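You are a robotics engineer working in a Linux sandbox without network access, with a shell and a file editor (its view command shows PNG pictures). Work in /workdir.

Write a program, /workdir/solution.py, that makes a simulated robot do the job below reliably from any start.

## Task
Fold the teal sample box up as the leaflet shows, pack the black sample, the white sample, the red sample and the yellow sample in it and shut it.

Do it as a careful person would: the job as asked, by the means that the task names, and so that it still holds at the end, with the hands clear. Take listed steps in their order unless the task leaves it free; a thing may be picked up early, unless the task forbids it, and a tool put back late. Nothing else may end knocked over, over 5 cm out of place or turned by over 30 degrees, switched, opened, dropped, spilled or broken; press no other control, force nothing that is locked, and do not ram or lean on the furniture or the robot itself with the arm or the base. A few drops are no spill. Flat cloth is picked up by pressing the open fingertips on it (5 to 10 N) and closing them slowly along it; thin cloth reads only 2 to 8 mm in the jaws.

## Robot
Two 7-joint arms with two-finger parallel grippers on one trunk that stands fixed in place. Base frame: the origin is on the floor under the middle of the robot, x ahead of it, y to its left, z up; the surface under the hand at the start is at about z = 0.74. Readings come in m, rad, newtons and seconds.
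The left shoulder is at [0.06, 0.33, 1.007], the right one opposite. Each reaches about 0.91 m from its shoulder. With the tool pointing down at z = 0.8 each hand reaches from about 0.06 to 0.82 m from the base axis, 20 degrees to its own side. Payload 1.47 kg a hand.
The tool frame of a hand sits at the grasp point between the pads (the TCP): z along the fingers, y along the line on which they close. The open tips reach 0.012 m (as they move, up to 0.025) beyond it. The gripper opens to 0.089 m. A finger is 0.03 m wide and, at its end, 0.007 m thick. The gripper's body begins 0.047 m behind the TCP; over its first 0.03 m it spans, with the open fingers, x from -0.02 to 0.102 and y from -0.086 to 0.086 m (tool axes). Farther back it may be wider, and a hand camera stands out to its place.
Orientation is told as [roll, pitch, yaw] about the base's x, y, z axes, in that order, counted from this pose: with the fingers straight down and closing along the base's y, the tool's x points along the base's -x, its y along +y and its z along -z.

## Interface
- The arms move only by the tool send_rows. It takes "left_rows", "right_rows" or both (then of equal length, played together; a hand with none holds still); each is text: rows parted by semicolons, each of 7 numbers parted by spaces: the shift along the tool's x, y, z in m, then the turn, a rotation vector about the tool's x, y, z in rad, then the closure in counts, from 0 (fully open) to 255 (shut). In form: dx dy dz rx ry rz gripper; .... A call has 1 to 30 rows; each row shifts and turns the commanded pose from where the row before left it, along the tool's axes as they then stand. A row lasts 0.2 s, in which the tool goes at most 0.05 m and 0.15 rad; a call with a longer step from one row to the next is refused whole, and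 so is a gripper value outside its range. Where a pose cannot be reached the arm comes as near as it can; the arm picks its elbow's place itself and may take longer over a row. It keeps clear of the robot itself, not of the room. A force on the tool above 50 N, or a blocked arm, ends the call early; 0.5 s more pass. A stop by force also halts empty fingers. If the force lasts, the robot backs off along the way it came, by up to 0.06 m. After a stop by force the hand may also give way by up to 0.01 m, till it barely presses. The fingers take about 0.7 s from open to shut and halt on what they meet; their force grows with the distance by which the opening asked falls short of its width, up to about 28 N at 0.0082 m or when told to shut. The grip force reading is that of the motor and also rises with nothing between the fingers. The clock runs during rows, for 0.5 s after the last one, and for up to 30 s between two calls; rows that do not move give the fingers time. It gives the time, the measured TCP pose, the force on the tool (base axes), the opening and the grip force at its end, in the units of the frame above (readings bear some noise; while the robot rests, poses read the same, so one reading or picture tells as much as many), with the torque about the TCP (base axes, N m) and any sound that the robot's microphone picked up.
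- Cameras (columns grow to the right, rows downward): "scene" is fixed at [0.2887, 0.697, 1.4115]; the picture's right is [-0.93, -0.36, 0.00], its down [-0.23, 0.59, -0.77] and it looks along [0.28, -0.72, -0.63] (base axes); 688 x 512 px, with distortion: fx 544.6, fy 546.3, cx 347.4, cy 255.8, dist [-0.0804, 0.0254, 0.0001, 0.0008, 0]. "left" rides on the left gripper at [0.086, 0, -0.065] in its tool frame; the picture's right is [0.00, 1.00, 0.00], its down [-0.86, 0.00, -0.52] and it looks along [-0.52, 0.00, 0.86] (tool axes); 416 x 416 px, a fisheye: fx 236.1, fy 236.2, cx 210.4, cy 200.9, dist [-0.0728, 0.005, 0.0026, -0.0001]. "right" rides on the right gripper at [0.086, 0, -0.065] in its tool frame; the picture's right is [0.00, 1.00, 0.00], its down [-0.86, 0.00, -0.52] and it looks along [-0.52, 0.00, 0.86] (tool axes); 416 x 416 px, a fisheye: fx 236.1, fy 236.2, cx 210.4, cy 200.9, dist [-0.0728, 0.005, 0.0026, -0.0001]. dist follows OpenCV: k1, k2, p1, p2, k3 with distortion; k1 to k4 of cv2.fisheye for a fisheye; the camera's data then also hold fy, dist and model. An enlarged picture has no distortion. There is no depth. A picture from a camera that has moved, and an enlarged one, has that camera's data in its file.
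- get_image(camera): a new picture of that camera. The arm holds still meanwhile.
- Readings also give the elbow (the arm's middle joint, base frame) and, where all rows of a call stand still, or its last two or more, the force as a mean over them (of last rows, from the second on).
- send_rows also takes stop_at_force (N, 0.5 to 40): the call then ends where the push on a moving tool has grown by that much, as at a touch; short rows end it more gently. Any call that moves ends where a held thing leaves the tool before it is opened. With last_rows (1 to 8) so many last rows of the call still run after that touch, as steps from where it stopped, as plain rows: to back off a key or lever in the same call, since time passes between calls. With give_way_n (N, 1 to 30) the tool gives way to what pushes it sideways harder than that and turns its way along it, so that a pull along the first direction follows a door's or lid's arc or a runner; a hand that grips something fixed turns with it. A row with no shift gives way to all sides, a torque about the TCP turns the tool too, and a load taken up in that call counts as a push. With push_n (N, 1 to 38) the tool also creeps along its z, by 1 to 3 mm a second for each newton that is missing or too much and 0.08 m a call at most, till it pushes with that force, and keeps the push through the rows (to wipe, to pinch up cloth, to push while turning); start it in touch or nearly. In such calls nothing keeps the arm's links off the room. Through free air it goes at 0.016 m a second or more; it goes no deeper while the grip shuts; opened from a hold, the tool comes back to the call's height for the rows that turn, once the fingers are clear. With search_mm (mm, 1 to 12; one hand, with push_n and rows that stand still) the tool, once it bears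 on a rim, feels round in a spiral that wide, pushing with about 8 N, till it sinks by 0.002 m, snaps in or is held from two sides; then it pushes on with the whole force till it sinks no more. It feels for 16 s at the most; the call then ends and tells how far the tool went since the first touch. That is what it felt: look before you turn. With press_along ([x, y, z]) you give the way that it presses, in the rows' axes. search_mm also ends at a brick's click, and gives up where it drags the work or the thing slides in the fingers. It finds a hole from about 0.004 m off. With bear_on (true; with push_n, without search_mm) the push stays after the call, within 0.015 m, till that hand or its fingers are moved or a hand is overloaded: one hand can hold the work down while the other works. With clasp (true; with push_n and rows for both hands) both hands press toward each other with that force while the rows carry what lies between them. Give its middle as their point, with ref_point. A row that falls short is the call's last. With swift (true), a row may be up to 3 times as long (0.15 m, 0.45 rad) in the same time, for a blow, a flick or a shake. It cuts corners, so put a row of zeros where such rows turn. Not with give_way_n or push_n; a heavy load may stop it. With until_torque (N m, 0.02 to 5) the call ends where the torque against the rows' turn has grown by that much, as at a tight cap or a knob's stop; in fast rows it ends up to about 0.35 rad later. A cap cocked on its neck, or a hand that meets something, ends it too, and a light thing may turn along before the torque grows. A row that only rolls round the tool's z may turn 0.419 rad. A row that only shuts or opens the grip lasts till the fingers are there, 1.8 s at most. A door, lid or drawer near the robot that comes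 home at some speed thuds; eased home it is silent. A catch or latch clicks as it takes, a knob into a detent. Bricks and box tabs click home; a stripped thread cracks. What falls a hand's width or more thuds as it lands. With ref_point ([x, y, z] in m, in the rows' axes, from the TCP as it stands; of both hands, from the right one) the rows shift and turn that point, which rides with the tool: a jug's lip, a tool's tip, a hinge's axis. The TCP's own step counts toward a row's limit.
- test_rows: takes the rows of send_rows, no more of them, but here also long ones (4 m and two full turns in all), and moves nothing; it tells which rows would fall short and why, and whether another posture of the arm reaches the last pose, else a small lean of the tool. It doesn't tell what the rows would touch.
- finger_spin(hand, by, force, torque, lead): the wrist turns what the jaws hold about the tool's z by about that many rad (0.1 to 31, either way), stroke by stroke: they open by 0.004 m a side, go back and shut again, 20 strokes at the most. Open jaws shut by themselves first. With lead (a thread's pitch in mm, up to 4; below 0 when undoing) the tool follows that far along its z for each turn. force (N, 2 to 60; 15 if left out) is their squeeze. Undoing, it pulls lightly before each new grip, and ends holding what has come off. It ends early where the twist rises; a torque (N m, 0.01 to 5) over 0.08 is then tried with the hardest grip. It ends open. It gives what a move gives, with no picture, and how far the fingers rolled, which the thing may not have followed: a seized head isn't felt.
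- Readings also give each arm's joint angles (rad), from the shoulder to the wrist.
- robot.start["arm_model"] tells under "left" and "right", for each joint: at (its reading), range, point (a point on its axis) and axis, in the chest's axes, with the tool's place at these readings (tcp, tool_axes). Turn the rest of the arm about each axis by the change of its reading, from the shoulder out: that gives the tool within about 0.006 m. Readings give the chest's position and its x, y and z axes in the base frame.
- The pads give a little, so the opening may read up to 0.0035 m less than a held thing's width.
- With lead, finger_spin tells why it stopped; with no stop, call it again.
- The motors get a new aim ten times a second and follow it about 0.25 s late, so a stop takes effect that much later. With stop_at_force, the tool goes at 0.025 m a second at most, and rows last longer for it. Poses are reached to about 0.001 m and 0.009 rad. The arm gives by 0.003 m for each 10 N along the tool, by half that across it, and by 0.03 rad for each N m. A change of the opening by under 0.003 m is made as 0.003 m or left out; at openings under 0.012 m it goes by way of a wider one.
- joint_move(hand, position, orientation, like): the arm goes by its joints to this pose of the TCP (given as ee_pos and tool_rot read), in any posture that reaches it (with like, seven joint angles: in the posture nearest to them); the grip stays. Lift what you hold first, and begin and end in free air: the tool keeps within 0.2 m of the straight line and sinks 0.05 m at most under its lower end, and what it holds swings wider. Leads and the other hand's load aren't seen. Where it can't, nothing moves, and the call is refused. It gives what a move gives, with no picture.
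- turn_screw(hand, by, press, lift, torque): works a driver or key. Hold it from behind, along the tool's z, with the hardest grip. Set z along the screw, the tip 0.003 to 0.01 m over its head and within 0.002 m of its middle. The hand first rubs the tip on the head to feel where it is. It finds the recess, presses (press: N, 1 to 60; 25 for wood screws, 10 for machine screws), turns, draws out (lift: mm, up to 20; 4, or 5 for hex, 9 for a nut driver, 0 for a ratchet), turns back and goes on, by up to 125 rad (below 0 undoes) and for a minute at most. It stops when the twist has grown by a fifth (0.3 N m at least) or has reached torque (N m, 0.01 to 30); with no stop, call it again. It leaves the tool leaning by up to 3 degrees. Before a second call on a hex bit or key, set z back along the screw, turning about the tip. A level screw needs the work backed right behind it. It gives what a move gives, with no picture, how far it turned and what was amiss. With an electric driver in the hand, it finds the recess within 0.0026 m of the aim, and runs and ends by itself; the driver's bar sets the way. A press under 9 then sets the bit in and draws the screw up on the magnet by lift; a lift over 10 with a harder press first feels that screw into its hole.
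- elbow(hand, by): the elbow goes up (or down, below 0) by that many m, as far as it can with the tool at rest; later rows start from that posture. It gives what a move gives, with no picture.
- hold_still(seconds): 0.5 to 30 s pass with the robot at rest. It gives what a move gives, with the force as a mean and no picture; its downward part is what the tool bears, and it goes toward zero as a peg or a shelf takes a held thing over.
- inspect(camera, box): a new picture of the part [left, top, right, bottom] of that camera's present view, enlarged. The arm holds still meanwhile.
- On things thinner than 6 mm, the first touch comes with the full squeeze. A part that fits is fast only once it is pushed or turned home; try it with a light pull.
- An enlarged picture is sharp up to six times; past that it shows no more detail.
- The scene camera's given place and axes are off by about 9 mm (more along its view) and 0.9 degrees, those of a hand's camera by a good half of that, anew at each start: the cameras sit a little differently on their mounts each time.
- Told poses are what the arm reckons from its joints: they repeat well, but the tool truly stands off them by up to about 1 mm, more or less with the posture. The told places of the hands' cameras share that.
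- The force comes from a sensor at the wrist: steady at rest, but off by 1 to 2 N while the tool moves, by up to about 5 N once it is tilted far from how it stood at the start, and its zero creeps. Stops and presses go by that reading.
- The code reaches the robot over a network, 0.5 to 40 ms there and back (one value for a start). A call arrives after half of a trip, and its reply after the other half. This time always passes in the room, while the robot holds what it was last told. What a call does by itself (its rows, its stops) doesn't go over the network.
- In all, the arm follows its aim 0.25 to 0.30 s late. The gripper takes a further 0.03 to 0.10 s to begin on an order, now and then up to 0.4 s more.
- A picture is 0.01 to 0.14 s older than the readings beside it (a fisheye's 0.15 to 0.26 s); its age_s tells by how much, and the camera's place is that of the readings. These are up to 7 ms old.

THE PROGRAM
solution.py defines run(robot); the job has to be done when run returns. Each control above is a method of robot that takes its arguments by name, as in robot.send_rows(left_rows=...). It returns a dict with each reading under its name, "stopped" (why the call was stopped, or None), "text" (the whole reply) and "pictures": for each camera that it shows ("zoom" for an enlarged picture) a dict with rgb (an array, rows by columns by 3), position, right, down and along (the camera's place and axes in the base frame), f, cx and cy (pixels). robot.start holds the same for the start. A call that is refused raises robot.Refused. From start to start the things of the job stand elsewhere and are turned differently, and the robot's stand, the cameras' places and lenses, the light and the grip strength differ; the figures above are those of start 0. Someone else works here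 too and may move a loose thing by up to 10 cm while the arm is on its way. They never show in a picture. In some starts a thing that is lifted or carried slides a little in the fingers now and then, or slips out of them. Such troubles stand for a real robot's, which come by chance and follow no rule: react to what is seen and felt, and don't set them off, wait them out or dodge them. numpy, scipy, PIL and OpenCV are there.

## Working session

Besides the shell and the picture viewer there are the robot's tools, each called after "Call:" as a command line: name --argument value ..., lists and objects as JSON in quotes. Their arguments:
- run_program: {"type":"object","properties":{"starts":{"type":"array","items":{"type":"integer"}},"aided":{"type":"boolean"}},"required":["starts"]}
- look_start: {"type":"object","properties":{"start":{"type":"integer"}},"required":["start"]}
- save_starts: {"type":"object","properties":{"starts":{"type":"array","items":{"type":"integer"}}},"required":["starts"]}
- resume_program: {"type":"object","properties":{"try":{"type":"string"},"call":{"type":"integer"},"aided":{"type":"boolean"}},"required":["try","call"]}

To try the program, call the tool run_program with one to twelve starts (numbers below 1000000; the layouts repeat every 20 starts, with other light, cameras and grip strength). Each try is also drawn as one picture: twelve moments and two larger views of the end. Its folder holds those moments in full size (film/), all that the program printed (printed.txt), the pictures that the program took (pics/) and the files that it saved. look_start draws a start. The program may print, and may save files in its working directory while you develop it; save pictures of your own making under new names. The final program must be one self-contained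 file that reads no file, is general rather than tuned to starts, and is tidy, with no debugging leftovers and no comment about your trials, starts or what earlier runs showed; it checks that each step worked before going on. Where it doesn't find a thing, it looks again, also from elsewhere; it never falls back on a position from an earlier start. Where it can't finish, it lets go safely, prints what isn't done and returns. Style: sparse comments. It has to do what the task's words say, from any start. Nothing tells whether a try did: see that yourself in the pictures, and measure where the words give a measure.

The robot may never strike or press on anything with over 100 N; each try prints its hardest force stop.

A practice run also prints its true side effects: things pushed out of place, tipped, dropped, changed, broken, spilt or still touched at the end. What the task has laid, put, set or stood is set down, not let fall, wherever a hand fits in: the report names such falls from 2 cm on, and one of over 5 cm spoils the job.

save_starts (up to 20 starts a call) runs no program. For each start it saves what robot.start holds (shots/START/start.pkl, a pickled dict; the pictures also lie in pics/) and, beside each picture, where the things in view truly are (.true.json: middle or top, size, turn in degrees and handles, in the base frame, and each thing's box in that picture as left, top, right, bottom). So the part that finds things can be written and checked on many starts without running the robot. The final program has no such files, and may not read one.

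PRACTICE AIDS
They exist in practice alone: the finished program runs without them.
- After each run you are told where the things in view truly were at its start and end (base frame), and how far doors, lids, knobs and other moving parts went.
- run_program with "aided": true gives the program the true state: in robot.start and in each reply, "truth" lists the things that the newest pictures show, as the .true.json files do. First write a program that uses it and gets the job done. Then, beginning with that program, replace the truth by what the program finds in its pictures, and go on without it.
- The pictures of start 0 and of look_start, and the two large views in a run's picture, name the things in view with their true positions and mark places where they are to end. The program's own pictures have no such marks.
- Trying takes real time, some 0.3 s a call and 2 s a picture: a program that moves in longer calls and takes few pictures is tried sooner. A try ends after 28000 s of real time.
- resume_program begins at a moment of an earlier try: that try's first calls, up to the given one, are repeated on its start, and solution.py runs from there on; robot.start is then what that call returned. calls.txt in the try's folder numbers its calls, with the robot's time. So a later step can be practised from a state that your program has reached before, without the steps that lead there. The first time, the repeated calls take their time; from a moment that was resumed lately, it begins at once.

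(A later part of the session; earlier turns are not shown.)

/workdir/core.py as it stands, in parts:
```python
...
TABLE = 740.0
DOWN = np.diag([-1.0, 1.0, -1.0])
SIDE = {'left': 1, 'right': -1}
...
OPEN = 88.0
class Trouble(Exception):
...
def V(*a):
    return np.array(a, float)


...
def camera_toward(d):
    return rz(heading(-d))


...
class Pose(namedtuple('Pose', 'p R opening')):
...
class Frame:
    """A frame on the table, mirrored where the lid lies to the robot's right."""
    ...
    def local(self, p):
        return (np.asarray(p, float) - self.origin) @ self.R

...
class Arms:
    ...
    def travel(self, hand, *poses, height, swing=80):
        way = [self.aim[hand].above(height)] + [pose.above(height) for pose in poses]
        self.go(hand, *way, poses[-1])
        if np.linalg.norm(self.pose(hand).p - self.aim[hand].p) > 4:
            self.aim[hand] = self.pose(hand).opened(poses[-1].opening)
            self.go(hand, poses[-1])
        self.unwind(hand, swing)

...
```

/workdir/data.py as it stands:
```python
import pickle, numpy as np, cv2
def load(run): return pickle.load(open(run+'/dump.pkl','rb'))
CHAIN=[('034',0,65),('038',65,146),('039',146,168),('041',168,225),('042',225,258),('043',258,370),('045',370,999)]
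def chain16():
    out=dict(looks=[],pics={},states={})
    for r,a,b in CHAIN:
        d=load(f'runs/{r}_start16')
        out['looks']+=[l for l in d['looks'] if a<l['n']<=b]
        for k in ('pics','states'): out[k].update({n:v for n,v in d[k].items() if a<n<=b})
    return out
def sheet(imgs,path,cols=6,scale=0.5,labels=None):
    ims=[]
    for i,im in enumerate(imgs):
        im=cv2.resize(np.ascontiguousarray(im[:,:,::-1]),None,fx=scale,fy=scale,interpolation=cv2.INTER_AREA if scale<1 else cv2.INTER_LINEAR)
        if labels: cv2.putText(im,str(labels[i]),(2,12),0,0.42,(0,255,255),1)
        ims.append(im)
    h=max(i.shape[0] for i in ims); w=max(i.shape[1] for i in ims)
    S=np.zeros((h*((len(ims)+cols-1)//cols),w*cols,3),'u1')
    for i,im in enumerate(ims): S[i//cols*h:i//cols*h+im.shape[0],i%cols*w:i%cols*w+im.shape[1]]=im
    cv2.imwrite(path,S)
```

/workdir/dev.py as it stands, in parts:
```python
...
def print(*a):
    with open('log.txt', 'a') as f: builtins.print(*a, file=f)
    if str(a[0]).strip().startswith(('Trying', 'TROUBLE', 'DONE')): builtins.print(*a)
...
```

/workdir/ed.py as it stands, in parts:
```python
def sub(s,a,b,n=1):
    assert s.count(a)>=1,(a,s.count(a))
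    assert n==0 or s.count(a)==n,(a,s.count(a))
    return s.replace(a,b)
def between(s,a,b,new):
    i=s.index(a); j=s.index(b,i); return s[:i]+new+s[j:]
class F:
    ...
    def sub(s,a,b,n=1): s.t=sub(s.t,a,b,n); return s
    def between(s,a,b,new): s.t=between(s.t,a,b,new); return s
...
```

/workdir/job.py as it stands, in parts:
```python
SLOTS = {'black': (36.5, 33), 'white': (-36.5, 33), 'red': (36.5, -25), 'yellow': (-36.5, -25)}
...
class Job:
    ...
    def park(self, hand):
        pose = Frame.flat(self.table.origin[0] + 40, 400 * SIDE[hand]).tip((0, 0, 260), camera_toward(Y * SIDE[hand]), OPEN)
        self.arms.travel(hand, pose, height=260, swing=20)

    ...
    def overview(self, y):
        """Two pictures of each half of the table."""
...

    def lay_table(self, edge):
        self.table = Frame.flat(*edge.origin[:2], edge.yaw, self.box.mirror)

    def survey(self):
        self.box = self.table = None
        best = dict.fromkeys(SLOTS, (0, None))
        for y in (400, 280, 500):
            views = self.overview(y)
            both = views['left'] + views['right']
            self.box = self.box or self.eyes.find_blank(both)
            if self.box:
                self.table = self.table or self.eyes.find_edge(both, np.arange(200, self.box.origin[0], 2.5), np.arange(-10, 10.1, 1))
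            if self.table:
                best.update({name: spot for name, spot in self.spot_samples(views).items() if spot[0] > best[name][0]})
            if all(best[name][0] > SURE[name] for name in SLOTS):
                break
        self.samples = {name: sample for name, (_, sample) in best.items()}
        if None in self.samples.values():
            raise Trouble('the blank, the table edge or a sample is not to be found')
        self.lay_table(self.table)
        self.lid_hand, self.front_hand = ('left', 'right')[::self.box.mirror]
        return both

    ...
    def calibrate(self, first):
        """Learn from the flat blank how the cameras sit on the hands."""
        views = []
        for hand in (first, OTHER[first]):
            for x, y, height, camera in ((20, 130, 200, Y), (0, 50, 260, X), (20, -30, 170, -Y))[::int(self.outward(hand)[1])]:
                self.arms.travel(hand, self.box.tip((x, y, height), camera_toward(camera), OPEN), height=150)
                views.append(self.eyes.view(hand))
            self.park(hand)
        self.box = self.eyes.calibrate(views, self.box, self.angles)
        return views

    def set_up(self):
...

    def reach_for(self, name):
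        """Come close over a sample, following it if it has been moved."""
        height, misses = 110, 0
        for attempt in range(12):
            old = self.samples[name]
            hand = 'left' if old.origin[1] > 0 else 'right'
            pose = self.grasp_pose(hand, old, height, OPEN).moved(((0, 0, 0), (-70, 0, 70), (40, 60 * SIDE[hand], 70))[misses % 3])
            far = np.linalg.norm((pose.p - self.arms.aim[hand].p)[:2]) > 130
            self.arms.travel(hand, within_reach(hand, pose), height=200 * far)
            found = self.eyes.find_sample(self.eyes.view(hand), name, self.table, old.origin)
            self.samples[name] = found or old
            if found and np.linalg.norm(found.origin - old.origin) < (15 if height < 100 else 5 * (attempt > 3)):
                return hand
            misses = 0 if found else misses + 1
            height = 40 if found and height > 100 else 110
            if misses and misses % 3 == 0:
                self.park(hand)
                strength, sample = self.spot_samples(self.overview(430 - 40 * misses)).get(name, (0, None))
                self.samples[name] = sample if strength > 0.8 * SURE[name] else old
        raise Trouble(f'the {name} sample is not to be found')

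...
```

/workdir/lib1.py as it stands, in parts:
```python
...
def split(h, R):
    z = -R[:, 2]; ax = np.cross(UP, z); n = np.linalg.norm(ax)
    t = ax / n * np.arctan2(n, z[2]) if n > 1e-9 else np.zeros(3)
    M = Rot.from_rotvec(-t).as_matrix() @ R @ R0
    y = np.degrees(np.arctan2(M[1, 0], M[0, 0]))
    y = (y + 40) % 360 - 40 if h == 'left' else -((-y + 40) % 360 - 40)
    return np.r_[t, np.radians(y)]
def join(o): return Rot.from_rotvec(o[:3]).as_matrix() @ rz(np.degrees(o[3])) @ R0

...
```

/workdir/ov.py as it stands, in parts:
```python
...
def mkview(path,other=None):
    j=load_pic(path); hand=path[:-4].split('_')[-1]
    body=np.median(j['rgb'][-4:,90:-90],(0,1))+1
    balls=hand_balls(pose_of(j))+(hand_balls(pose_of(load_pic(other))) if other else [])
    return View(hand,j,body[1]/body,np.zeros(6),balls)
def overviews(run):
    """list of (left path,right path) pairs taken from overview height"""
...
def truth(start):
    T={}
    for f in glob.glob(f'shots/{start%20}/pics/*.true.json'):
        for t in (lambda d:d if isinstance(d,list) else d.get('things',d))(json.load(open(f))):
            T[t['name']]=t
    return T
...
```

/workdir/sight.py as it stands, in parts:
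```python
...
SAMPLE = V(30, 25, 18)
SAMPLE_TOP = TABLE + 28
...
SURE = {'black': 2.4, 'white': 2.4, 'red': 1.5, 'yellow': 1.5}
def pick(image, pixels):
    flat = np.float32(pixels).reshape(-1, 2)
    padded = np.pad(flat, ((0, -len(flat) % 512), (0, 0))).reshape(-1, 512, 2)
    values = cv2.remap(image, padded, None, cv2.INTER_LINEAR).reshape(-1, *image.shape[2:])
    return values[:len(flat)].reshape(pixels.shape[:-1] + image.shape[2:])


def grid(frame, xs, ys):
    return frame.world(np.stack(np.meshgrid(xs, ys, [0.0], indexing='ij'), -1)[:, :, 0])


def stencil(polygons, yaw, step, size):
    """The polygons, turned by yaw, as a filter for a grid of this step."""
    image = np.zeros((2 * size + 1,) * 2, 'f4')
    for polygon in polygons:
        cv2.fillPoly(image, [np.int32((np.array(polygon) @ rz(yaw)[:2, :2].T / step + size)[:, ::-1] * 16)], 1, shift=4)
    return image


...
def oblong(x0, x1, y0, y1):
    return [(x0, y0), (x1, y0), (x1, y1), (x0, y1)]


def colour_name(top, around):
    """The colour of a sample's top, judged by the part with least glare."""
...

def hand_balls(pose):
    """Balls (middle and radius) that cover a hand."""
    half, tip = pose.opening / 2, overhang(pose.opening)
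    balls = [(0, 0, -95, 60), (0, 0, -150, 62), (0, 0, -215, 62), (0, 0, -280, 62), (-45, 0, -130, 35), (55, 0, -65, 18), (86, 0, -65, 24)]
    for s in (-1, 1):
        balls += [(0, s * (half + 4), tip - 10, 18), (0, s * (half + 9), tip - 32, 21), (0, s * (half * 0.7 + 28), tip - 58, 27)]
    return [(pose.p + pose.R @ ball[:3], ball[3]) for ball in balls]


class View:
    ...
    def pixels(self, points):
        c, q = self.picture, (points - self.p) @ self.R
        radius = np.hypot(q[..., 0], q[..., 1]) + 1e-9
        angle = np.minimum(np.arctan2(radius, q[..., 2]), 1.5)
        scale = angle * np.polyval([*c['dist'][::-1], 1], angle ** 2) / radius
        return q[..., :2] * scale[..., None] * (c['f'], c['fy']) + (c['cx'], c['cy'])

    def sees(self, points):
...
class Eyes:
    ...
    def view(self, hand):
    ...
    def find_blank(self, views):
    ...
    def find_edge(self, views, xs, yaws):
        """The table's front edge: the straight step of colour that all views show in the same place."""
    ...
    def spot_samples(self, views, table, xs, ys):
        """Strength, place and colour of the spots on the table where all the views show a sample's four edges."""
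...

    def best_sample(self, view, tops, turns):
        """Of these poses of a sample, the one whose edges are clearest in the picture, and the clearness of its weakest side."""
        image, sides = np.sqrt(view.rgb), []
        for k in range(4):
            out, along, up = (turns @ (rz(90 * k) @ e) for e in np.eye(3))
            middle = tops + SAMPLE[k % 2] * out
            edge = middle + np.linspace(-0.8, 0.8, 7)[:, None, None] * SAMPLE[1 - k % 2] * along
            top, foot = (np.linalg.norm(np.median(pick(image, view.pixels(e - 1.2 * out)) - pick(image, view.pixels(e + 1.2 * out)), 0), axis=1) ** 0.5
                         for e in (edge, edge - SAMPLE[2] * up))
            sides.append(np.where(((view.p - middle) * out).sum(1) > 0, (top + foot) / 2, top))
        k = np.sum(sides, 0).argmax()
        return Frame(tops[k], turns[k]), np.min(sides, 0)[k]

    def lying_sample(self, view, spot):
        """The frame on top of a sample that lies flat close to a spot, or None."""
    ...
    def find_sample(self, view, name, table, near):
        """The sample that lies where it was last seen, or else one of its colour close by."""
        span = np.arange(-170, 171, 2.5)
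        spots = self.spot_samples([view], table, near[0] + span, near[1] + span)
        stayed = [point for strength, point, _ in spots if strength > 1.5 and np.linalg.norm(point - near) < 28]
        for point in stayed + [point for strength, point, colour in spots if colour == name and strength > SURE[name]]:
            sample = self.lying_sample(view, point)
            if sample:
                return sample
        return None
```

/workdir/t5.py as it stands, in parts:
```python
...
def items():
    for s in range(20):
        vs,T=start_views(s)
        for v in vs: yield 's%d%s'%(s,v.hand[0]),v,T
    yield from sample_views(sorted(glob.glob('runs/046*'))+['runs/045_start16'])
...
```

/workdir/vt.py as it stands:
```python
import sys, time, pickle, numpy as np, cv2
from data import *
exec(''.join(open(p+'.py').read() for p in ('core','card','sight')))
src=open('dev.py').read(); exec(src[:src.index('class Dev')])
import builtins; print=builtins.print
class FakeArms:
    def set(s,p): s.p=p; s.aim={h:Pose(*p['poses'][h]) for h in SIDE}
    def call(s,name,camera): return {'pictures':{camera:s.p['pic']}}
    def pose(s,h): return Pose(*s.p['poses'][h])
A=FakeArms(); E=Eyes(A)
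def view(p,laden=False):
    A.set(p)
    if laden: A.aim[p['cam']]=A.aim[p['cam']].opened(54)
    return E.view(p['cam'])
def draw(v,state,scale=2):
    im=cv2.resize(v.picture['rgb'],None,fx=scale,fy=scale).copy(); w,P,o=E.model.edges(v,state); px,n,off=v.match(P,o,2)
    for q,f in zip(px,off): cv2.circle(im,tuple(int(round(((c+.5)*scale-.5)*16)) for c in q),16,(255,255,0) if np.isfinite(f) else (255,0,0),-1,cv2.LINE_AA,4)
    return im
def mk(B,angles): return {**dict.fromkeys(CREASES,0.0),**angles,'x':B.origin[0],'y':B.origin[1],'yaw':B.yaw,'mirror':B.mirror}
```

```bash
cd /workdir && cat > t20.py <<'E'
from ov import *
def table_of(views):
    box=E.find_blank(views)
    e=E.find_edge(views,np.arange(200,box.origin[0] if box else 500,2.5),np.arange(-10,10.1,1))
    return e
def sets():
    for r in sorted(os.listdir('runs')):
        o=overviews(r)
        if len(o)>=2 and r[:3]>='046':
            yield r,o
if __name__=='__main__':
  for r,o in sets():
    start=int(r.split('start')[1]); T=truth(start)
    true={n:V(*T[n+' sample']['centre'][:2])*1000 for n in ('black','white','red','yellow') if n+' sample' in T}
    vs={'left':[mkview(a,b) for a,b in o[:2]],'right':[mkview(b,a) for a,b in o[:2]]}
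    tab=table_of(vs['left']+vs['right'])
    line=[]
    for hand,side in SIDE.items():
        for s,p,c in E.spot_samples(vs[hand],tab,np.arange(220,980,3.0),np.arange(-450,450,3.0)+320*side):
            n=min(true,key=lambda n:np.linalg.norm(true[n]-p[:2])); d=np.linalg.norm(true[n]-p[:2])
            if d<25: line.append(f'{n[0].upper()}{"" if c==n else "!"+str(c)} {s:.1f}')
            elif c and s>1.5: line.append(f'[{c} {s:.1f} {p[0]:.0f},{p[1]:.0f}]')
    print(r,' '.join(line))
E
time python3 t20.py
```

```text
046_start26 W 4.5 B 3.7 Y 3.5 R 2.5 [white 1.7 499,127] [white 1.7 874,-77] [white 1.6 811,-263]
046_start32 B 4.6 W 4.5 [white 1.5 778,-130] [black 1.5 265,290] Y 3.4 R 2.3 [white 1.6 304,-203] [white 1.6 733,-260]
046_start38 W 4.3 B 3.0 [white 2.1 829,215] [white 1.7 820,122] [black 1.6 979,-1] Y 3.0 R 2.8
047_start21 W 4.5 B 4.1 [white 1.7 787,146] [white 1.5 661,371] Y 3.2 R 3.0 [white 1.6 790,-227] [white 1.5 844,-200]
047_start23 W 4.5 B 3.7 [white 2.3 769,248] [white 2.1 979,293] Y 3.2 R 2.4
047_start28 B 4.1 W 3.6 [white 1.5 553,323] Y 3.5 R 3.0 [white 1.5 868,-239]
047_start29 W 4.4 B 3.1 Y 3.6 R 2.4 [white 2.1 979,4] [white 1.8 805,-155]
047_start30 W 3.9 B 3.1 [white 1.7 847,173] [white 1.5 772,233] Y 3.1 R 2.0 [white 1.7 784,-146]
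047_start35 B 3.7 W 3.7 [black 1.5 349,284] Y 3.3 R 2.5 [white 1.7 802,-155]
047_start46 B 4.7 W 4.1 Y 3.6 R 3.0 [white 1.8 505,127] [white 1.6 781,-176] [white 1.5 817,-251]
047_start58 W 3.7 B 2.8 [white 2.0 835,203] [white 1.7 835,104] Y 3.1 R 2.7 [black 1.9 742,-371]
048_start30 W 3.8 B 3.0 [white 1.7 847,173] Y 3.1 R 2.0 [white 1.7 781,-149]
049_start30 W 3.8 B 3.0 [white 1.7 847,173] Y 3.1 R 2.0 [white 1.7 781,-149]
050_start29 W 4.5 B 2.9 Y 3.6 R 2.4 [white 2.1 979,1] [white 1.7 808,-158]
050_start32 B 4.6 W 4.4 [black 1.6 265,290] [white 1.5 778,-130] Y 3.4 R 2.3 [black 1.6 850,-110] [white 1.6 301,-203] [white 1.5 697,-125]
057_start57 W 4.0 B 3.9 Y 3.5 R 2.6 [white 1.8 763,-176]
058_start57 W 4.1 B 3.8 [white 1.7 748,164] [white 1.5 979,26] Y 3.5 R 2.6 [white 1.7 763,-176] [white 1.6 721,-206]
059_start48 B 4.1 W 3.5 [white 1.5 562,329] Y 3.9 R 3.1 [black 1.8 754,-461] [black 1.8 976,-134] [white 1.7 883,-242] [black 1.6 757,-398] [white 1.5 928,-218]
059_start78 W 4.1 B 3.6 [black 2.4 844,167] [white 2.0 823,215] [black 1.7 979,-4] [white 1.6 910,266] Y 2.7 R 2.5 [black 1.6 748,-380]
060_start63 W 4.3 B 3.7 [white 2.1 775,254] [white 1.8 778,353] Y 3.5 R 2.4
060_start66 W 4.0 B 3.8 Y 3.6 R 2.5 [white 1.6 796,-248]
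060_start71 W 4.4 B 2.3 [black 1.7 574,539] Y 3.7 R 2.4 [white 1.8 721,-188] [white 1.5 763,-158]
060_start72 W 4.0 B 3.7 [white 1.8 277,131] Y 3.3 R 2.2 [black 1.6 868,-107] [white 1.5 763,-248]
066_start71 W 4.4 B 2.2 [black 1.8 574,539] [white 1.6 859,77] Y 3.7 R 2.4 [white 1.8 718,-188]
066_start92 B 4.5 W 3.9 Y 3.0 R 2.1 [white 1.7 280,-116]
067_start200 W 3.7 B 3.2 [white 1.7 793,161] Y 3.9 R 2.5 [white 1.8 886,-170] [white 1.7 865,-65] [white 1.6 808,-203]
067_start201 W 4.1 B 3.9 [white 1.6 661,362] Y 3.4 R 3.0 [white 1.8 850,-86]
067_start202 W 3.9 B 2.1 [black 2.1 742,167] [white 1.9 790,146] [black 1.8 526,452] Y 3.2 R 2.3 [white 1.7 382,-233] [white 1.6 685,127]
067_start204 B 4.2 W 4.0 [white 1.5 826,221] Y 3.5 R 2.3 [black 2.0 979,-53] [white 1.6 799,-137] [white 1.5 847,-164]
real	2m16.553s
user	2m16.453s
sys	0m0.072s
```

```bash
cd /workdir && cat > t21.py <<'E'
from t20 import *
import pickle
from multiprocessing import Pool
def maps(view,points,step):
    flat=pick(view.rgb,view.pixels(points)); out=[]
    for yaw in range(0,180,10):
        sides=[]
        for k in range(4):
            a,b=SAMPLE[k%2],0.85*SAMPLE[1-k%2]
            inner,outer=(stencil([oblong(a+d,a+d+5,-b,b)],yaw+90*k,step,int(48/step)) for d in (-7,2))
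            sides.append(np.linalg.norm(cv2.filter2D(np.sqrt(flat),-1,inner/inner.sum()-outer/outer.sum()),axis=2))
        out.append(np.sqrt(np.min(sides,0)*np.median(sides,0)))
    seen=cv2.erode(np.uint8(view.sees(points)),np.ones((int(54/step),)*2))>0
    return dict(S=np.float16(out),seen=seen,flat=np.float16(flat),teal=np.float16(pick(view.teal,view.pixels(points))),p=view.p)
def job(ro):
    cv2.setNumThreads(1)
    r,o=ro; start=int(r.split('start')[1]); T=truth(start)
    true={n:V(*T[n+' sample']['centre'][:2])*1000 for n in ('black','white','red','yellow') if n+' sample' in T}
    vs={'left':[mkview(a,b) for a,b in o[:6]],'right':[mkview(b,a) for a,b in o[:6]]}
    tab=table_of(vs['left'][:2]+vs['right'][:2]); out={}
    for hand,side in SIDE.items():
        points=grid(Frame(V(0,0,SAMPLE_TOP),np.eye(3)),np.arange(220,980,3.0),np.arange(-450,450,3.0)+320*side)
        out[hand]=dict(points=points,on=tab.local(points)[...,0]>10,maps=[maps(v,points,3.0) for v in vs[hand]])
    pickle.dump((true,out),open(f'/tmp/ov_{r}.pkl','wb'))
if __name__=='__main__':
    with Pool(os.cpu_count()) as p: p.map(job,list(sets()))
E
nproc; time python3 t21.py; du -sh /tmp/ov_*.pkl | tail -3; df -h /tmp | tail -1
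```

```text
2
17M	/tmp/ov_067_start201.pkl
43M	/tmp/ov_067_start202.pkl
17M	/tmp/ov_067_start204.pkl
/dev/vda        252G  3.8G   78G   5% /
real	1m30.347s
user	2m54.998s
sys	0m0.824s
```

```bash
cd /workdir && cat > t22.py <<'E'
from vt import *
import glob,pickle
def spots_of(h,score,idx):
    points=h['points']; score=score*h['on']; out=[]
    while score.max()>0.8 and len(out)<8:
        at=np.unravel_index(score.argmax(),score.shape); distance=np.linalg.norm(points-points[at],axis=2)
        ms=[h['maps'][i] for i in idx if h['maps'][i]['seen'][at]]
        top,around=min(((np.float32(m['flat'])[distance<20],np.float32(m['flat'])[(distance>45)&(distance<90)]) for m in ms),key=lambda p:p[0].mean()/p[1].mean())
        teal=max(float((m['teal'][distance<70]>0.5).mean()) for m in ms)
        out.append((score[at],points[at],colour_name(top,around),teal,len(ms))); score[distance<51]=0
    return out
def dil(S,k): return np.stack([cv2.dilate(s,np.ones((k,k)))+0.1*s for s in np.float32(S)])
def old(h,idx):
    sc=[np.where(h['maps'][i]['seen'],dil(h['maps'][i]['S'].max(0)[None],7)[0],np.inf) for i in idx]
    return np.nan_to_num(np.min(sc,0),posinf=0)*np.isfinite(sc).mean(0)**.5
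def same(h,idx,k=7):
    sc=[np.where(h['maps'][i]['seen'],dil(h['maps'][i]['S'],k),np.inf) for i in idx]
    return np.nan_to_num(np.min(sc,0),posinf=0).max(0)*np.mean([h['maps'][i]['seen'] for i in idx],0)**.5
def same5(h,idx): return same(h,idx,5)
def geo(h,idx,k=5):
    seen=np.array([h['maps'][i]['seen'] for i in idx]); 
    L=np.array([np.log(dil(h['maps'][i]['S'],k)+1e-3) for i in idx])*seen[:,None]
    return np.exp(L.sum(0).max(0)/np.maximum(seen.sum(0),1))*(np.minimum(seen.sum(0),2)/2)
if __name__=='__main__':
  for f in sorted(glob.glob('/tmp/ov_*.pkl')):
    true,o=pickle.load(open(f,'rb')); print(f[8:-4])
    for fn in (old,same5,geo):
        line=[]
        for hand in SIDE:
            for s,p,c,teal,k in spots_of(o[hand],fn(o[hand],(0,1)),(0,1)):
                n=min(true,key=lambda n:np.linalg.norm(true[n]-p[:2])); d=np.linalg.norm(true[n]-p[:2])
                if d<25: line.insert(0,f'{n[0].upper()}{"" if c==n else "!"+str(c)}{s:.1f}'+(f't{teal:.2f}' if teal>0.01 else '')+'*'*(k<2))
                elif c and s>1.55: line.append(f'[{c[0]}{s:.1f}t{teal:.2f}'+'*'*(k<2)+']')
        print('   ',fn.__name__,' '.join(line))
E
time python3 t22.py
```

```text
046_start26
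    old R2.5 Y3.5 B3.7 W4.5 [w1.7t0.55] [w1.7t0.05*] [w1.6t0.10]
    same5 R2.5 Y3.5 B3.7 W4.5 [w1.7t0.55] [w1.7t0.05*]
    geo R2.5 Y3.5 B4.0 W4.9 [b1.8t0.00] [w1.7t0.55]
046_start32
    old R2.3 Y3.4 W4.5 B4.6 [w1.6t0.31] [w1.6t0.17]
    same5 R2.3 Y3.4 W4.5 B4.6 [w1.6t0.28]
    geo R2.6 Y3.5 B4.8 W4.9 [w1.6t0.00] [w1.7t0.25]
046_start38
    old R2.8 Y3.0 B3.0 W4.3 [w2.1t0.17] [w1.7t0.24*] [b1.6t0.01*]
    same5 R2.8 Y3.0 B3.0 W4.3 [w1.7t0.17] [w1.7t0.24*]
    geo R2.9 Y3.2 B3.4 W4.4 [w2.0t0.17]
047_start21
    old R3.0 Y3.2 B4.1 W4.5 [w1.7t0.10*] [w1.6t0.17]
    same5 R3.0 Y3.2 B4.1 W4.5 [w1.7t0.11*]
    geo R3.0 Y3.2 B4.3 W4.5 [w1.8t0.08] [w1.6t0.12]
047_start23
    old R2.4 Y3.2 B3.7 W4.5 [w2.3t0.16] [w2.1t0.06*]
    same5 R2.4 Y3.2 B3.7 W4.5 [w2.1t0.06*] [w1.9t0.16]
    geo R2.5 Y3.5 B4.2 W5.5 [w2.1t0.16] [w1.9t0.11] [w1.7t0.35] [b1.7t0.02]
047_start28
    old R3.0 Y3.5 W3.6 B4.1
    same5 R3.0 Y3.5 W3.6 B4.1
    geo R3.1 Y3.7 B4.2 W4.4 [w1.6t0.00] [w1.6t0.26] [w1.6t0.15]
047_start29
    old R2.4 Y3.6 B3.1 W4.4 [w2.1t0.00*] [w1.8t0.10]
    same5 R2.4 Y3.6 B3.1 W4.4 [w2.0t0.00*] [w1.6t0.10]
    geo R2.4 Y3.8 B4.0 W4.7 [w1.7t0.10]
047_start30
    old R2.0 Y3.1 B3.1 W3.9 [w1.7t0.18] [w1.7t0.15]
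    same5 R2.0 Y3.1 B3.1 W3.9
    geo R2.4 Y3.2 B3.8 W4.2 [w1.7t0.18] [w1.7t0.15]
047_start35
    old R2.5 Y3.3 W3.7 B3.7 [w1.7t0.21]
    same5 R2.5 Y3.3 W3.7 B3.7 [w1.7t0.20]
    geo R2.6 Y3.5 B3.9 W4.5 [w1.7t0.20]
047_start46
    old R3.0 Y3.6 W4.1 B4.6 [w1.8t0.55] [w1.6t0.57]
    same5 R3.0 Y3.6 W4.1 B4.6 [w1.8t0.55] [w1.6t0.57]
    geo R3.0 Y3.7 W4.7 B4.8 [w1.9t0.55] [w1.6t0.14]
047_start58
    old R2.7 Y3.1 B2.8 W3.7 [w2.0t0.19] [w1.7t0.30*] [b1.9t0.00]
    same5 R2.7 Y3.1 B2.8 W3.7 [w1.9t0.18] [w1.7t0.28*] [b1.9t0.00]
    geo R2.9 Y3.3 B3.0 W3.9 [w1.9t0.18] [w1.6t0.07]
048_start30
    old R2.0 Y3.1 B3.0 W3.8 [w1.7t0.18] [w1.7t0.14]
    same5 R2.0 Y3.1 B3.0 W3.8 [w1.6t0.11]
    geo R2.4 Y3.2 B3.8 W4.2 [w1.6t0.18] [w1.7t0.14]
049_start30
    old R2.0 Y3.1 B3.0 W3.8 [w1.7t0.18] [w1.7t0.14]
    same5 R2.0 Y3.1 B3.0 W3.8 [w1.6t0.11]
    geo R2.4 Y3.2 B3.8 W4.2 [w1.6t0.18] [w1.7t0.14]
050_start29
    old R2.4 Y3.6 B2.9 W4.5 [w2.1t0.00*] [w1.7t0.09]
    same5 R2.4 Y3.6 B2.9 W4.5 [w2.1t0.00*] [w1.6t0.09]
    geo R2.4 Y3.8 B3.9 W4.8 [w1.6t0.09]
050_start32
    old R2.3 Y3.4 W4.4 B4.6 [b1.6t0.00] [b1.6t0.05*] [w1.6t0.30]
    same5 R2.3 Y3.4 W4.4 B4.6 [b1.6t0.05*] [w1.6t0.29]
    geo R2.5 Y3.5 B4.8 W4.9 [b1.6t0.00] [w1.6t0.26]
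057_start57
    old R2.6 Y3.5 B3.9 W4.0 [w1.8t0.21]
    same5 R2.6 Y3.5 B3.9 W4.0 [w1.7t0.20]
    geo R2.8 Y3.9 B4.1 W4.5 [w1.6t0.06] [w1.7t0.21]
058_start57
    old R2.6 Y3.5 B3.8 W4.1 [w1.7t0.09] [w1.7t0.22] [w1.6t0.12]
    same5 R2.6 Y3.5 B3.8 W4.1 [w1.7t0.23]
    geo R2.8 Y3.9 B4.1 W4.5 [w1.7t0.23] [w1.6t0.16]
059_start48
    old R3.1 Y3.9 W3.5 B4.1 [b1.8t0.00] [b1.8t0.31] [w1.7t0.17] [b1.6t0.00]
    same5 R3.1 Y3.9 W3.5 B4.1 [b1.8t0.00] [w1.7t0.15] [b1.6t0.31]
    geo R3.2 Y4.0 B4.4 W4.4 [b2.1t0.00] [b2.0t0.25] [w1.7t0.15] [w1.7t0.28]
059_start78
    old R2.5 Y2.7 B3.6 W4.1 [b2.4t0.28] [w2.0t0.21] [b1.7t0.03*] [w1.6t0.17] [b1.6t0.00]
    same5 R2.5 Y2.7 B3.6 W4.1 [b2.4t0.28] [w1.6t0.19] [b1.6t0.03*] [w1.6t0.12]
    geo R2.6 Y2.9 B3.7 W4.2 [b2.7t0.28] [w1.8t0.22] [b1.6t0.13] [b1.7t0.00]
060_start63
    old R2.4 Y3.5 B3.7 W4.3 [w2.1t0.19] [w1.8t0.10]
    same5 R2.4 Y3.5 B3.7 W4.3 [w1.7t0.18] [w1.6t0.10]
    geo R2.7 Y3.7 B4.2 W5.0 [w1.9t0.16] [w1.8t0.11] [w1.6t0.39]
060_start66
    old R2.5 Y3.6 B3.8 W4.0 [w1.6t0.17]
    same5 R2.5 Y3.6 B3.8 W4.0
    geo R2.6 Y3.7 B4.0 W4.5
060_start71
    old R2.4 Y3.7 B2.3 W4.4 [b1.7t0.00] [w1.8t0.19]
    same5 R2.4 Y3.7 B2.3 W4.4 [b1.7t0.00] [w1.7t0.19]
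    geo R2.8 Y3.7 B3.2 W4.7 [w1.6t0.05] [w1.8t0.20] [w1.6t0.09]
060_start72
    old R2.2 Y3.3 B3.7 W4.0 [w1.8t0.17*] [b1.6t0.03*]
    same5 R2.2 Y3.3 B3.7 W4.0 [w1.8t0.17*] [b1.6t0.03*]
    geo R2.4 Y3.4 B4.0 W4.9 [w1.6t0.25]
066_start71
    old R2.4 Y3.7 B2.2 W4.4 [b1.8t0.00] [w1.6t0.00*] [w1.8t0.20]
    same5 R2.4 Y3.7 B2.2 W4.4 [b1.8t0.00] [w1.7t0.20]
    geo R2.8 Y3.7 B3.2 W4.6 [w1.8t0.20]
066_start92
    old R2.1 Y3.0 W3.9 B4.5 [w1.7t0.06*]
    same5 R2.1 Y3.0 W3.9 B4.5
    geo R2.3 Y3.2 W4.5 B4.7
067_start200
    old R2.5 Y3.9 B3.2 W3.7 [w1.7t0.09] [w1.8t0.22] [w1.7t0.21*] [w1.6t0.25]
    same5 R2.5 Y3.9 B3.2 W3.7 [w1.8t0.22] [w1.7t0.19*]
    geo R2.8 Y4.2 B3.8 W3.8 [w1.7t0.09] [w1.9t0.22] [w1.6t0.22]
067_start201
    old R3.0 Y3.4 B3.9 W4.1 [w1.6t0.00] [w1.8t0.11*]
    same5 R3.0 Y3.3 B3.9 W4.1
    geo R3.1 Y3.3 B4.2 W4.4 [w1.6t0.23]
067_start202
    old R2.3 Y3.2 B2.1 W3.9 [b2.1t0.09] [w1.9t0.01*] [b1.8t0.00] [w1.7t0.25] [w1.6t0.45*]
    same5 R2.3 Y3.2 B2.0 W3.9 [w1.9t0.01*] [w1.8t0.05*] [w1.6t0.45*]
    geo R2.6 Y3.3 B2.8 W5.1 [w1.7t0.29] [b1.7t0.09] [w1.6t0.31]
067_start204
    old R2.3 Y3.5 W4.0 B4.2 [b2.0t0.00*] [w1.6t0.17*]
    same5 R2.3 Y3.5 W4.0 B4.2 [b2.0t0.00*]
    geo R2.8 Y3.5 W4.2 B4.7 [w1.7t0.15]
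real	0m7.549s
user	0m7.421s
sys	0m0.328s
```

```bash
cd /workdir && cat > t23.py <<'E'
from t22 import *
for f in sorted(glob.glob('/tmp/ov_*.pkl')):
    true,o=pickle.load(open(f,'rb'))
    N=len(o['left']['maps'])
    for idx in [tuple(range(k)) for k in range(2,N+1,2)]+([(2,3),(4,5)] if N>4 else []):
        line=[]
        for hand in SIDE:
            h=o[hand]
            for s,p,c,teal,k in spots_of(h,geo(h,idx),idx):
                n=min(true,key=lambda n:np.linalg.norm(true[n]-p[:2])); d=np.linalg.norm(true[n]-p[:2])
                dist=np.linalg.norm(h['points']-p,axis=2); at=np.unravel_index(dist.argmin(),dist.shape)
                ms=[h['maps'][i] for i in idx if h['maps'][i]['seen'][at]]
                t=[np.mean([float((m['teal'][dist<r]>0.5).mean()) for m in ms]) for r in (22,45)]
                if d<25:
                    if N>2 or t[1]>0.005 or c!=n: line.insert(0,f'{n[0].upper()}{"" if c==n else "!"+str(c)}{s:.1f}'+(f't{t[0]:.2f}/{t[1]:.2f}' if t[1]>0.005 else ''))
                elif c and s>1.75: line.append(f'[{c[0]}{s:.1f} t{t[0]:.2f}/{t[1]:.2f}/{teal:.2f} {p[0]:.0f},{p[1]:.0f}]')
        if line: print(f[8:-4],idx,' '.join(line))
E
python3 t23.py
```

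```text
046_start26 (0, 1) [b1.8 t0.00/0.00/0.00 979,-140]
046_start32 (0, 1) R2.6 Y3.5 B4.8 W4.9
046_start32 (0, 1, 2, 3) Y3.5 [w2.2 t0.00/0.00/0.01 778,-127] [w2.1 t0.00/0.02/0.03 703,-19] [w1.8 t0.00/0.00/0.00 793,146] [b2.2 t0.11/0.03/0.04 847,-113] [w2.1 t0.00/0.08/0.18 700,-119]
046_start32 (0, 1, 2, 3, 4, 5) Y3.5 [w2.1 t0.00/0.00/0.01 781,-124] [w3.4 t0.00/0.35/0.57 331,-44] [w1.8 t0.00/0.09/0.21 703,-122]
046_start32 (2, 3) Y3.5 [w3.2 t0.00/0.30/0.58 334,-25] [r1.8 t0.00/0.21/0.51 406,-76] [r2.6 t0.00/0.17/0.48 397,-95]
046_start32 (4, 5) Y3.4 [w3.3 t0.00/0.27/0.55 340,-25] [r2.0 t0.00/0.24/0.51 406,-79] [r5.4 t0.00/0.21/0.52 400,-92] [w3.4 t0.00/0.35/0.57 331,-44] [w1.9 t0.00/0.07/0.22 697,-131] [b1.8 t0.00/0.08/0.27 271,-245] [w1.8 t0.00/0.03/0.08 793,-110]
046_start38 (0, 1) [w2.0 t0.00/0.03/0.17 829,215]
047_start21 (0, 1) [w1.8 t0.00/0.05/0.08 775,152]
047_start23 (0, 1) [w2.1 t0.00/0.03/0.16 769,251] [w1.9 t0.00/0.09/0.11 787,356]
047_start46 (0, 1) [w1.9 t0.00/0.36/0.55 502,127]
047_start58 (0, 1) [w1.9 t0.00/0.04/0.18 832,203]
059_start48 (0, 1) [b2.1 t0.00/0.00/0.00 754,-461] [b2.0 t0.00/0.01/0.25 979,-119]
059_start78 (0, 1) [b2.7 t0.56/0.27/0.28 844,167] [w1.8 t0.00/0.11/0.22 826,218]
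060_start63 (0, 1) [w1.9 t0.00/0.03/0.16 766,251] [w1.8 t0.00/0.09/0.11 784,353]
060_start71 (0, 1) R2.8 Y3.7 B3.2 W4.7 [w1.8 t0.03/0.19/0.20 721,-185]
060_start71 (0, 1, 2, 3) R2.7 Y3.7 B3.2 W4.6 [w2.0 t0.02/0.10/0.12 706,65] [w1.8 t0.00/0.06/0.16 712,-65]
060_start71 (0, 1, 2, 3, 4, 5) R3.0 Y3.7 B3.3 W4.5 [w1.9 t0.00/0.08/0.12 703,59]
060_start71 (2, 3) R2.6 Y3.7 W4.5 [b2.2 t0.00/0.00/0.00 553,473] [w2.1 t0.01/0.10/0.13 706,68] [w1.9 t0.00/0.06/0.19 703,-71]
060_start71 (4, 5) Y3.5 R3.7 B3.5 W4.5
066_start71 (0, 1) R2.8 Y3.7 B3.2 W4.6 [w1.8 t0.03/0.19/0.20 721,-185]
066_start71 (0, 1, 2, 3) R2.7 Y3.7 B3.2 W4.6 [w1.9 t0.02/0.10/0.12 706,65] [w1.9 t0.00/0.06/0.16 712,-65] [w1.8 t0.00/0.04/0.05 805,-62]
067_start200 (0, 1) [w1.9 t0.00/0.09/0.22 889,-167]
067_start202 (0, 1) R2.6 Y3.3 B2.8 W5.1
067_start202 (0, 1, 2, 3) R2.8 Y3.3 B2.5 W4.8 [w1.9 t0.01/0.09/0.16 736,140]
067_start202 (0, 1, 2, 3, 4, 5) R2.8 Y3.3 B2.5 W4.5 [w1.9 t0.01/0.07/0.16 736,140]
067_start202 (2, 3) R3.1 Y3.3 B2.6 W4.6 [w1.9 t0.00/0.07/0.15 736,134]
067_start202 (4, 5) R2.8 Y3.3 W3.9 [w1.8 t0.01/0.08/0.16 739,146] [w1.8 t0.02/0.09/0.10 733,242]
```

```bash
cd /workdir && cat ed.py && cat mk.py && cat lint.py && grep -n "spot_samples\|overview\|SURE" dev.py job.py sight.py
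```

```text
def sub(s,a,b,n=1):
    assert s.count(a)>=1,(a,s.count(a))
    assert n==0 or s.count(a)==n,(a,s.count(a))
    return s.replace(a,b)
def between(s,a,b,new):
    i=s.index(a); j=s.index(b,i); return s[:i]+new+s[j:]
class F:
    def __init__(s,p): s.p=p; s.t=open(p).read()
    def sub(s,a,b,n=1): s.t=sub(s.t,a,b,n); return s
    def between(s,a,b,new): s.t=between(s.t,a,b,new); return s
    def __enter__(s): return s
    def __exit__(s,e,*a):
        if not e: open(s.p,'w').write(s.t)
import sys,pickle,os
# mk.py truth|dev [last] [run call stage]
a=sys.argv[1:]; parts={'truth':['core','devtruth','job','dev'],'dev':['core','card','sight','job','dev'],'final':['core','card','sight','job','main']}[a[0]]
s=''.join(open(p+'.py').read() for p in parts)
if a[0]!='final':
    if os.environ.get('EXP'): s+=open(os.environ['EXP']).read()
    s+='LAST = %s\n'%(a[1] if len(a)>1 else 99)
    s+='RESUME = %r\n'%((int(a[3]),int(a[4]),pickle.load(open(a[2]+'/dump.pkl','rb'))['states'][int(a[3])]),) if len(a)>2 else 'RESUME = None\n'
else: s=''.join(l for l in s.splitlines(True) if 'self.note(' not in l)
open('solution.py','w').write(s); compile(s,'s','exec')
import ast,re
s=open('solution.py').read(); t=ast.parse(s)
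names=set()
for n in ast.walk(t):
    if isinstance(n,(ast.FunctionDef,ast.ClassDef)): names.add(n.name)
    if isinstance(n,ast.Name) and isinstance(n.ctx,ast.Store): names.add(n.id)
    if isinstance(n,ast.alias): names.add(n.asname or n.name)
    if isinstance(n,ast.Attribute) and isinstance(n.ctx,ast.Store): names.add(n.attr)
print([n for n in names if len(re.findall(r'\b'+n+r'\b',s))<2])
for f in ast.walk(t):
    if isinstance(f,ast.FunctionDef):
        st={n.id for n in ast.walk(f) if isinstance(n,ast.Name) and isinstance(n.ctx,ast.Store)}|{a.arg for a in f.args.args}
        ld={n.id for n in ast.walk(f) if isinstance(n,ast.Name) and isinstance(n.ctx,ast.Load)}
        if st-ld-{'_','self'}: print(f.name,st-ld-{'_','self'})
print(max(map(len,s.splitlines())))
job.py:166:    def overview(self, y):
job.py:176:    def spot_samples(self, views):
job.py:179:                 self.eyes.spot_samples(views[hand], self.table, np.arange(220, 980, 3.0), np.arange(-450, 450, 3.0) + 320 * side)]
job.py:189:            views = self.overview(y)
job.py:195:                best.update({name: spot for name, spot in self.spot_samples(views).items() if spot[0] > best[name][0]})
job.py:196:            if all(best[name][0] > SURE[name] for name in SLOTS):
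job.py:594:                strength, sample = self.spot_samples(self.overview(430 - 40 * misses)).get(name, (0, None))
job.py:595:                self.samples[name] = sample if strength > 0.8 * SURE[name] else old
sight.py:11:SURE = {'black': 2.4, 'white': 2.4, 'red': 1.5, 'yellow': 1.5}
sight.py:265:    def spot_samples(self, views, table, xs, ys):
sight.py:318:        spots = self.spot_samples([view], table, near[0] + span, near[1] + span)
sight.py:320:        for point in stayed + [point for strength, point, colour in spots if colour == name and strength > SURE[name]]:
```

```bash
cd /workdir && cp sight.py /tmp/sight_v2.py && cp job.py /tmp/job_v2.py && python3 - <<'E'
from ed import *
with F('sight.py') as f:
    f.sub('''def hand_balls(pose):''','''def outline_strength(flat, yaw, step):
    """How clearly a picture, laid flat on a grid, shows all four edges of a sample at this yaw round each place."""
    sides = []
    for k in range(4):
        a, b = SAMPLE[k % 2], 0.85 * SAMPLE[1 - k % 2]
        inner, outer = (stencil([oblong(a + d, a + d + 5, -b, b)], yaw + 90 * k, step, int(48 / step)) for d in (-7, 2))
        sides.append(np.linalg.norm(cv2.filter2D(np.sqrt(flat), -1, inner / inner.sum() - outer / outer.sum()), axis=2))
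    strength = np.float32(np.sqrt(np.min(sides, 0) * np.median(sides, 0)))
    return cv2.dilate(strength, np.ones((5, 5))) + 0.1 * strength + 1e-3


def hand_balls(pose):''')
    f.between('''    def spot_samples(self, views, table, xs, ys):''','''    def best_sample(''','''    def spot_samples(self, views, table, xs, ys):
        """The spots on the table where the views agree on a sample's outline, each with the share of teal round it."""
        points, step = grid(Frame(V(0, 0, SAMPLE_TOP), np.eye(3)), xs, ys), xs[1] - xs[0]
        flats = [pick(np.dstack([view.rgb, view.teal > 0.5]), view.pixels(points)) for view in views]
        seen = [cv2.erode(np.uint8(view.sees(points)), np.ones((int(54 / step),) * 2)) > 0 for view in views]
        logs = [sum(s * np.log(outline_strength(flat[..., :3], yaw, step)) for flat, s in zip(flats, seen)) for yaw in range(0, 180, 10)]
        score = np.exp(np.max(logs, 0) / np.maximum(sum(seen), 1)) * np.minimum(sum(seen) / min(len(views), 2), 1)
        score *= table.local(points)[..., 0] > 10
        spots = []
        while score.max() > 1.0 and len(spots) < 10:
            at = np.unravel_index(score.argmax(), score.shape)
            distance = np.linalg.norm(points - points[at], axis=2)
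            showing = [flat for flat, s in zip(flats, seen) if s[at]]
            top, around = min(((flat[distance < 20], flat[(distance > 45) & (distance < 90)]) for flat in showing),
                              key=lambda parts: parts[0][:, :3].mean() / parts[1][:, :3].mean())
            colour = colour_name(top[:, :3], around[:, :3]) if top[:, 3].mean() < 0.3 else None
            spots.append(Spot(score[at], points[at], colour, max(flat[distance < 70, 3].mean() for flat in showing)))
            score[distance < 51] = 0
        return spots

''')
    f.sub('''        stayed = [point for strength, point, _ in spots if strength > 1.5 and np.linalg.norm(point - near) < 28]
        for point in stayed + [point for strength, point, colour in spots if colour == name and strength > SURE[name]]:
            sample = self.lying_sample(view, point)''','''        stayed = [spot for spot in spots if spot.strength > 1.5 and np.linalg.norm(spot.point - near) < 28]
        for spot in stayed + [spot for spot in spots if spot.colour == name and spot.strength > SURE[name]]:
            sample = self.lying_sample(view, spot.point)''')
    f.sub('''SURE = {'black': 2.4, 'white': 2.4, 'red': 1.5, 'yellow': 1.5}
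''','''SURE = {'black': 2.4, 'white': 2.4, 'red': 1.5, 'yellow': 1.5}
Spot = namedtuple('Spot', 'strength point colour teal')
''')
with F('job.py') as f:
    f.between('''    def overview(self, y):''','''    def lay_table(''','''    def overviews(self):
        """A growing set of pictures of each half of the table."""
        views = {hand: [] for hand in SIDE}
        for y in (400, 280, 500):
            for x in (470, 630):
                for hand, side in SIDE.items():
                    self.arms.travel(hand, Pose(V(x, y * side, TABLE + 340), camera_toward(Y * side) @ DOWN, OPEN), height=280)
                for hand in SIDE:
                    views[hand].append(self.eyes.view(hand))
            yield views

    def spot_samples(self, views):
        """The likeliest spot of each colour and whether it is sure; spots on the card or the leaflet count less."""
        spots = [spot._replace(strength=spot.strength * (1 - 2 * spot.teal)) for hand, side in SIDE.items() for spot in
                 self.eyes.spot_samples(views[hand], self.table, np.arange(220, 980, 3.0), np.arange(-450, 450, 3.0) + 320 * side)]
        best = {spot.colour: spot for spot in sorted(spots, key=lambda spot: spot.strength) if spot.colour}
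        return {name: Frame(spot.point, np.eye(3)) for name, spot in best.items()}, {name for name in best if best[name].strength > SURE[name]}

''')
    f.between('''        best = dict.fromkeys(SLOTS, (0, None))''','''        self.lay_table(self.table)
''','''        for views in self.overviews():
            both = views['left'] + views['right']
            self.box = self.box or self.eyes.find_blank(both[-2:] + views['left'][-2:])
            if self.box:
                self.table = self.table or self.eyes.find_edge(both, np.arange(200, self.box.origin[0], 2.5), np.arange(-10, 10.1, 1))
            self.samples, sure = self.spot_samples(views) if self.table else ({}, ())
            if len(sure) == len(SLOTS):
                break
        if len(self.samples) < len(SLOTS):
            raise Trouble('the blank, the table edge or a sample is not to be found')
''')
    f.sub('''                self.park(hand)
                strength, sample = self.spot_samples(self.overview(430 - 40 * misses)).get(name, (0, None))
                self.samples[name] = sample if strength > 0.8 * SURE[name] else old
''','''                self.park(hand)
                self.search(name)
''')
    f.sub('''    def reach_for(self, name):''','''    def search(self, name):
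        """Look the whole table over for a sample that is not where it was."""
        for views in self.overviews():
            samples, sure = self.spot_samples(views)
            if name in sure:
                self.samples[name] = samples[name]
                break
        for hand in SIDE:
            self.park(hand)

    def reach_for(self, name):''')
E
sed -n 185,205p job.py; grep -n "def \|^class" dev.py
```

```text
        self.table = Frame.flat(*edge.origin[:2], edge.yaw, self.box.mirror)

    def survey(self):
        self.box = self.table = None
        for views in self.overviews():
            both = views['left'] + views['right']
            self.box = self.box or self.eyes.find_blank(both[-2:] + views['left'][-2:])
            if self.box:
                self.table = self.table or self.eyes.find_edge(both, np.arange(200, self.box.origin[0], 2.5), np.arange(-10, 10.1, 1))
            self.samples, sure = self.spot_samples(views) if self.table else ({}, ())
            if len(sure) == len(SLOTS):
                break
        if len(self.samples) < len(SLOTS):
            raise Trouble('the blank, the table edge or a sample is not to be found')
        self.lay_table(self.table)
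        self.lid_hand, self.front_hand = ('left', 'right')[::self.box.mirror]
        return both

    def workplace(self):
        """A place along the table's edge where card and hands keep clear of the samples' boards."""
        spots = self.table.local([sample.origin for sample in self.samples.values()])[:, :2]
2:def print(*a):
5:def truth(r): return {t['name'].replace('teal sample box ', ''): t for t in r.get('truth') or []}
6:def true_name(k, m):
9:def true_angles(r, B): T = truth(r); return {k: T[true_name(k, B.mirror)]['now'] for k in CREASES if true_name(k, B.mirror) in T}
10:def true_sample(t): return Frame(V(*t['centre']) * 1000 + 9 * UP, rz(t['yaw']))
11:def true_frame(r, old):
23:def short(k): return ''.join(w[0] for w in k.split()).upper()
24:def _note(s, *a): s.last = a
26:class Dev(Job):
28:    def state(s):
32:    def note(s, hand, *more): print('  *%d %s F%s w%.1f' % (N[0], s.state(), np.round(s.arms.force(hand)).astype(int), s.arms.pose(hand).opening), *more)
33:    def look(s, hand, *free, **k):
41:    def recover(s, c):
43:    def set_up(s):
45:    def survey(s):
49:    def reach_for(s, name):
53:    def stow(s, hand, name):
62:    def keep(s):
65:def run(robot):
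67:    def logged(name, **k):
```

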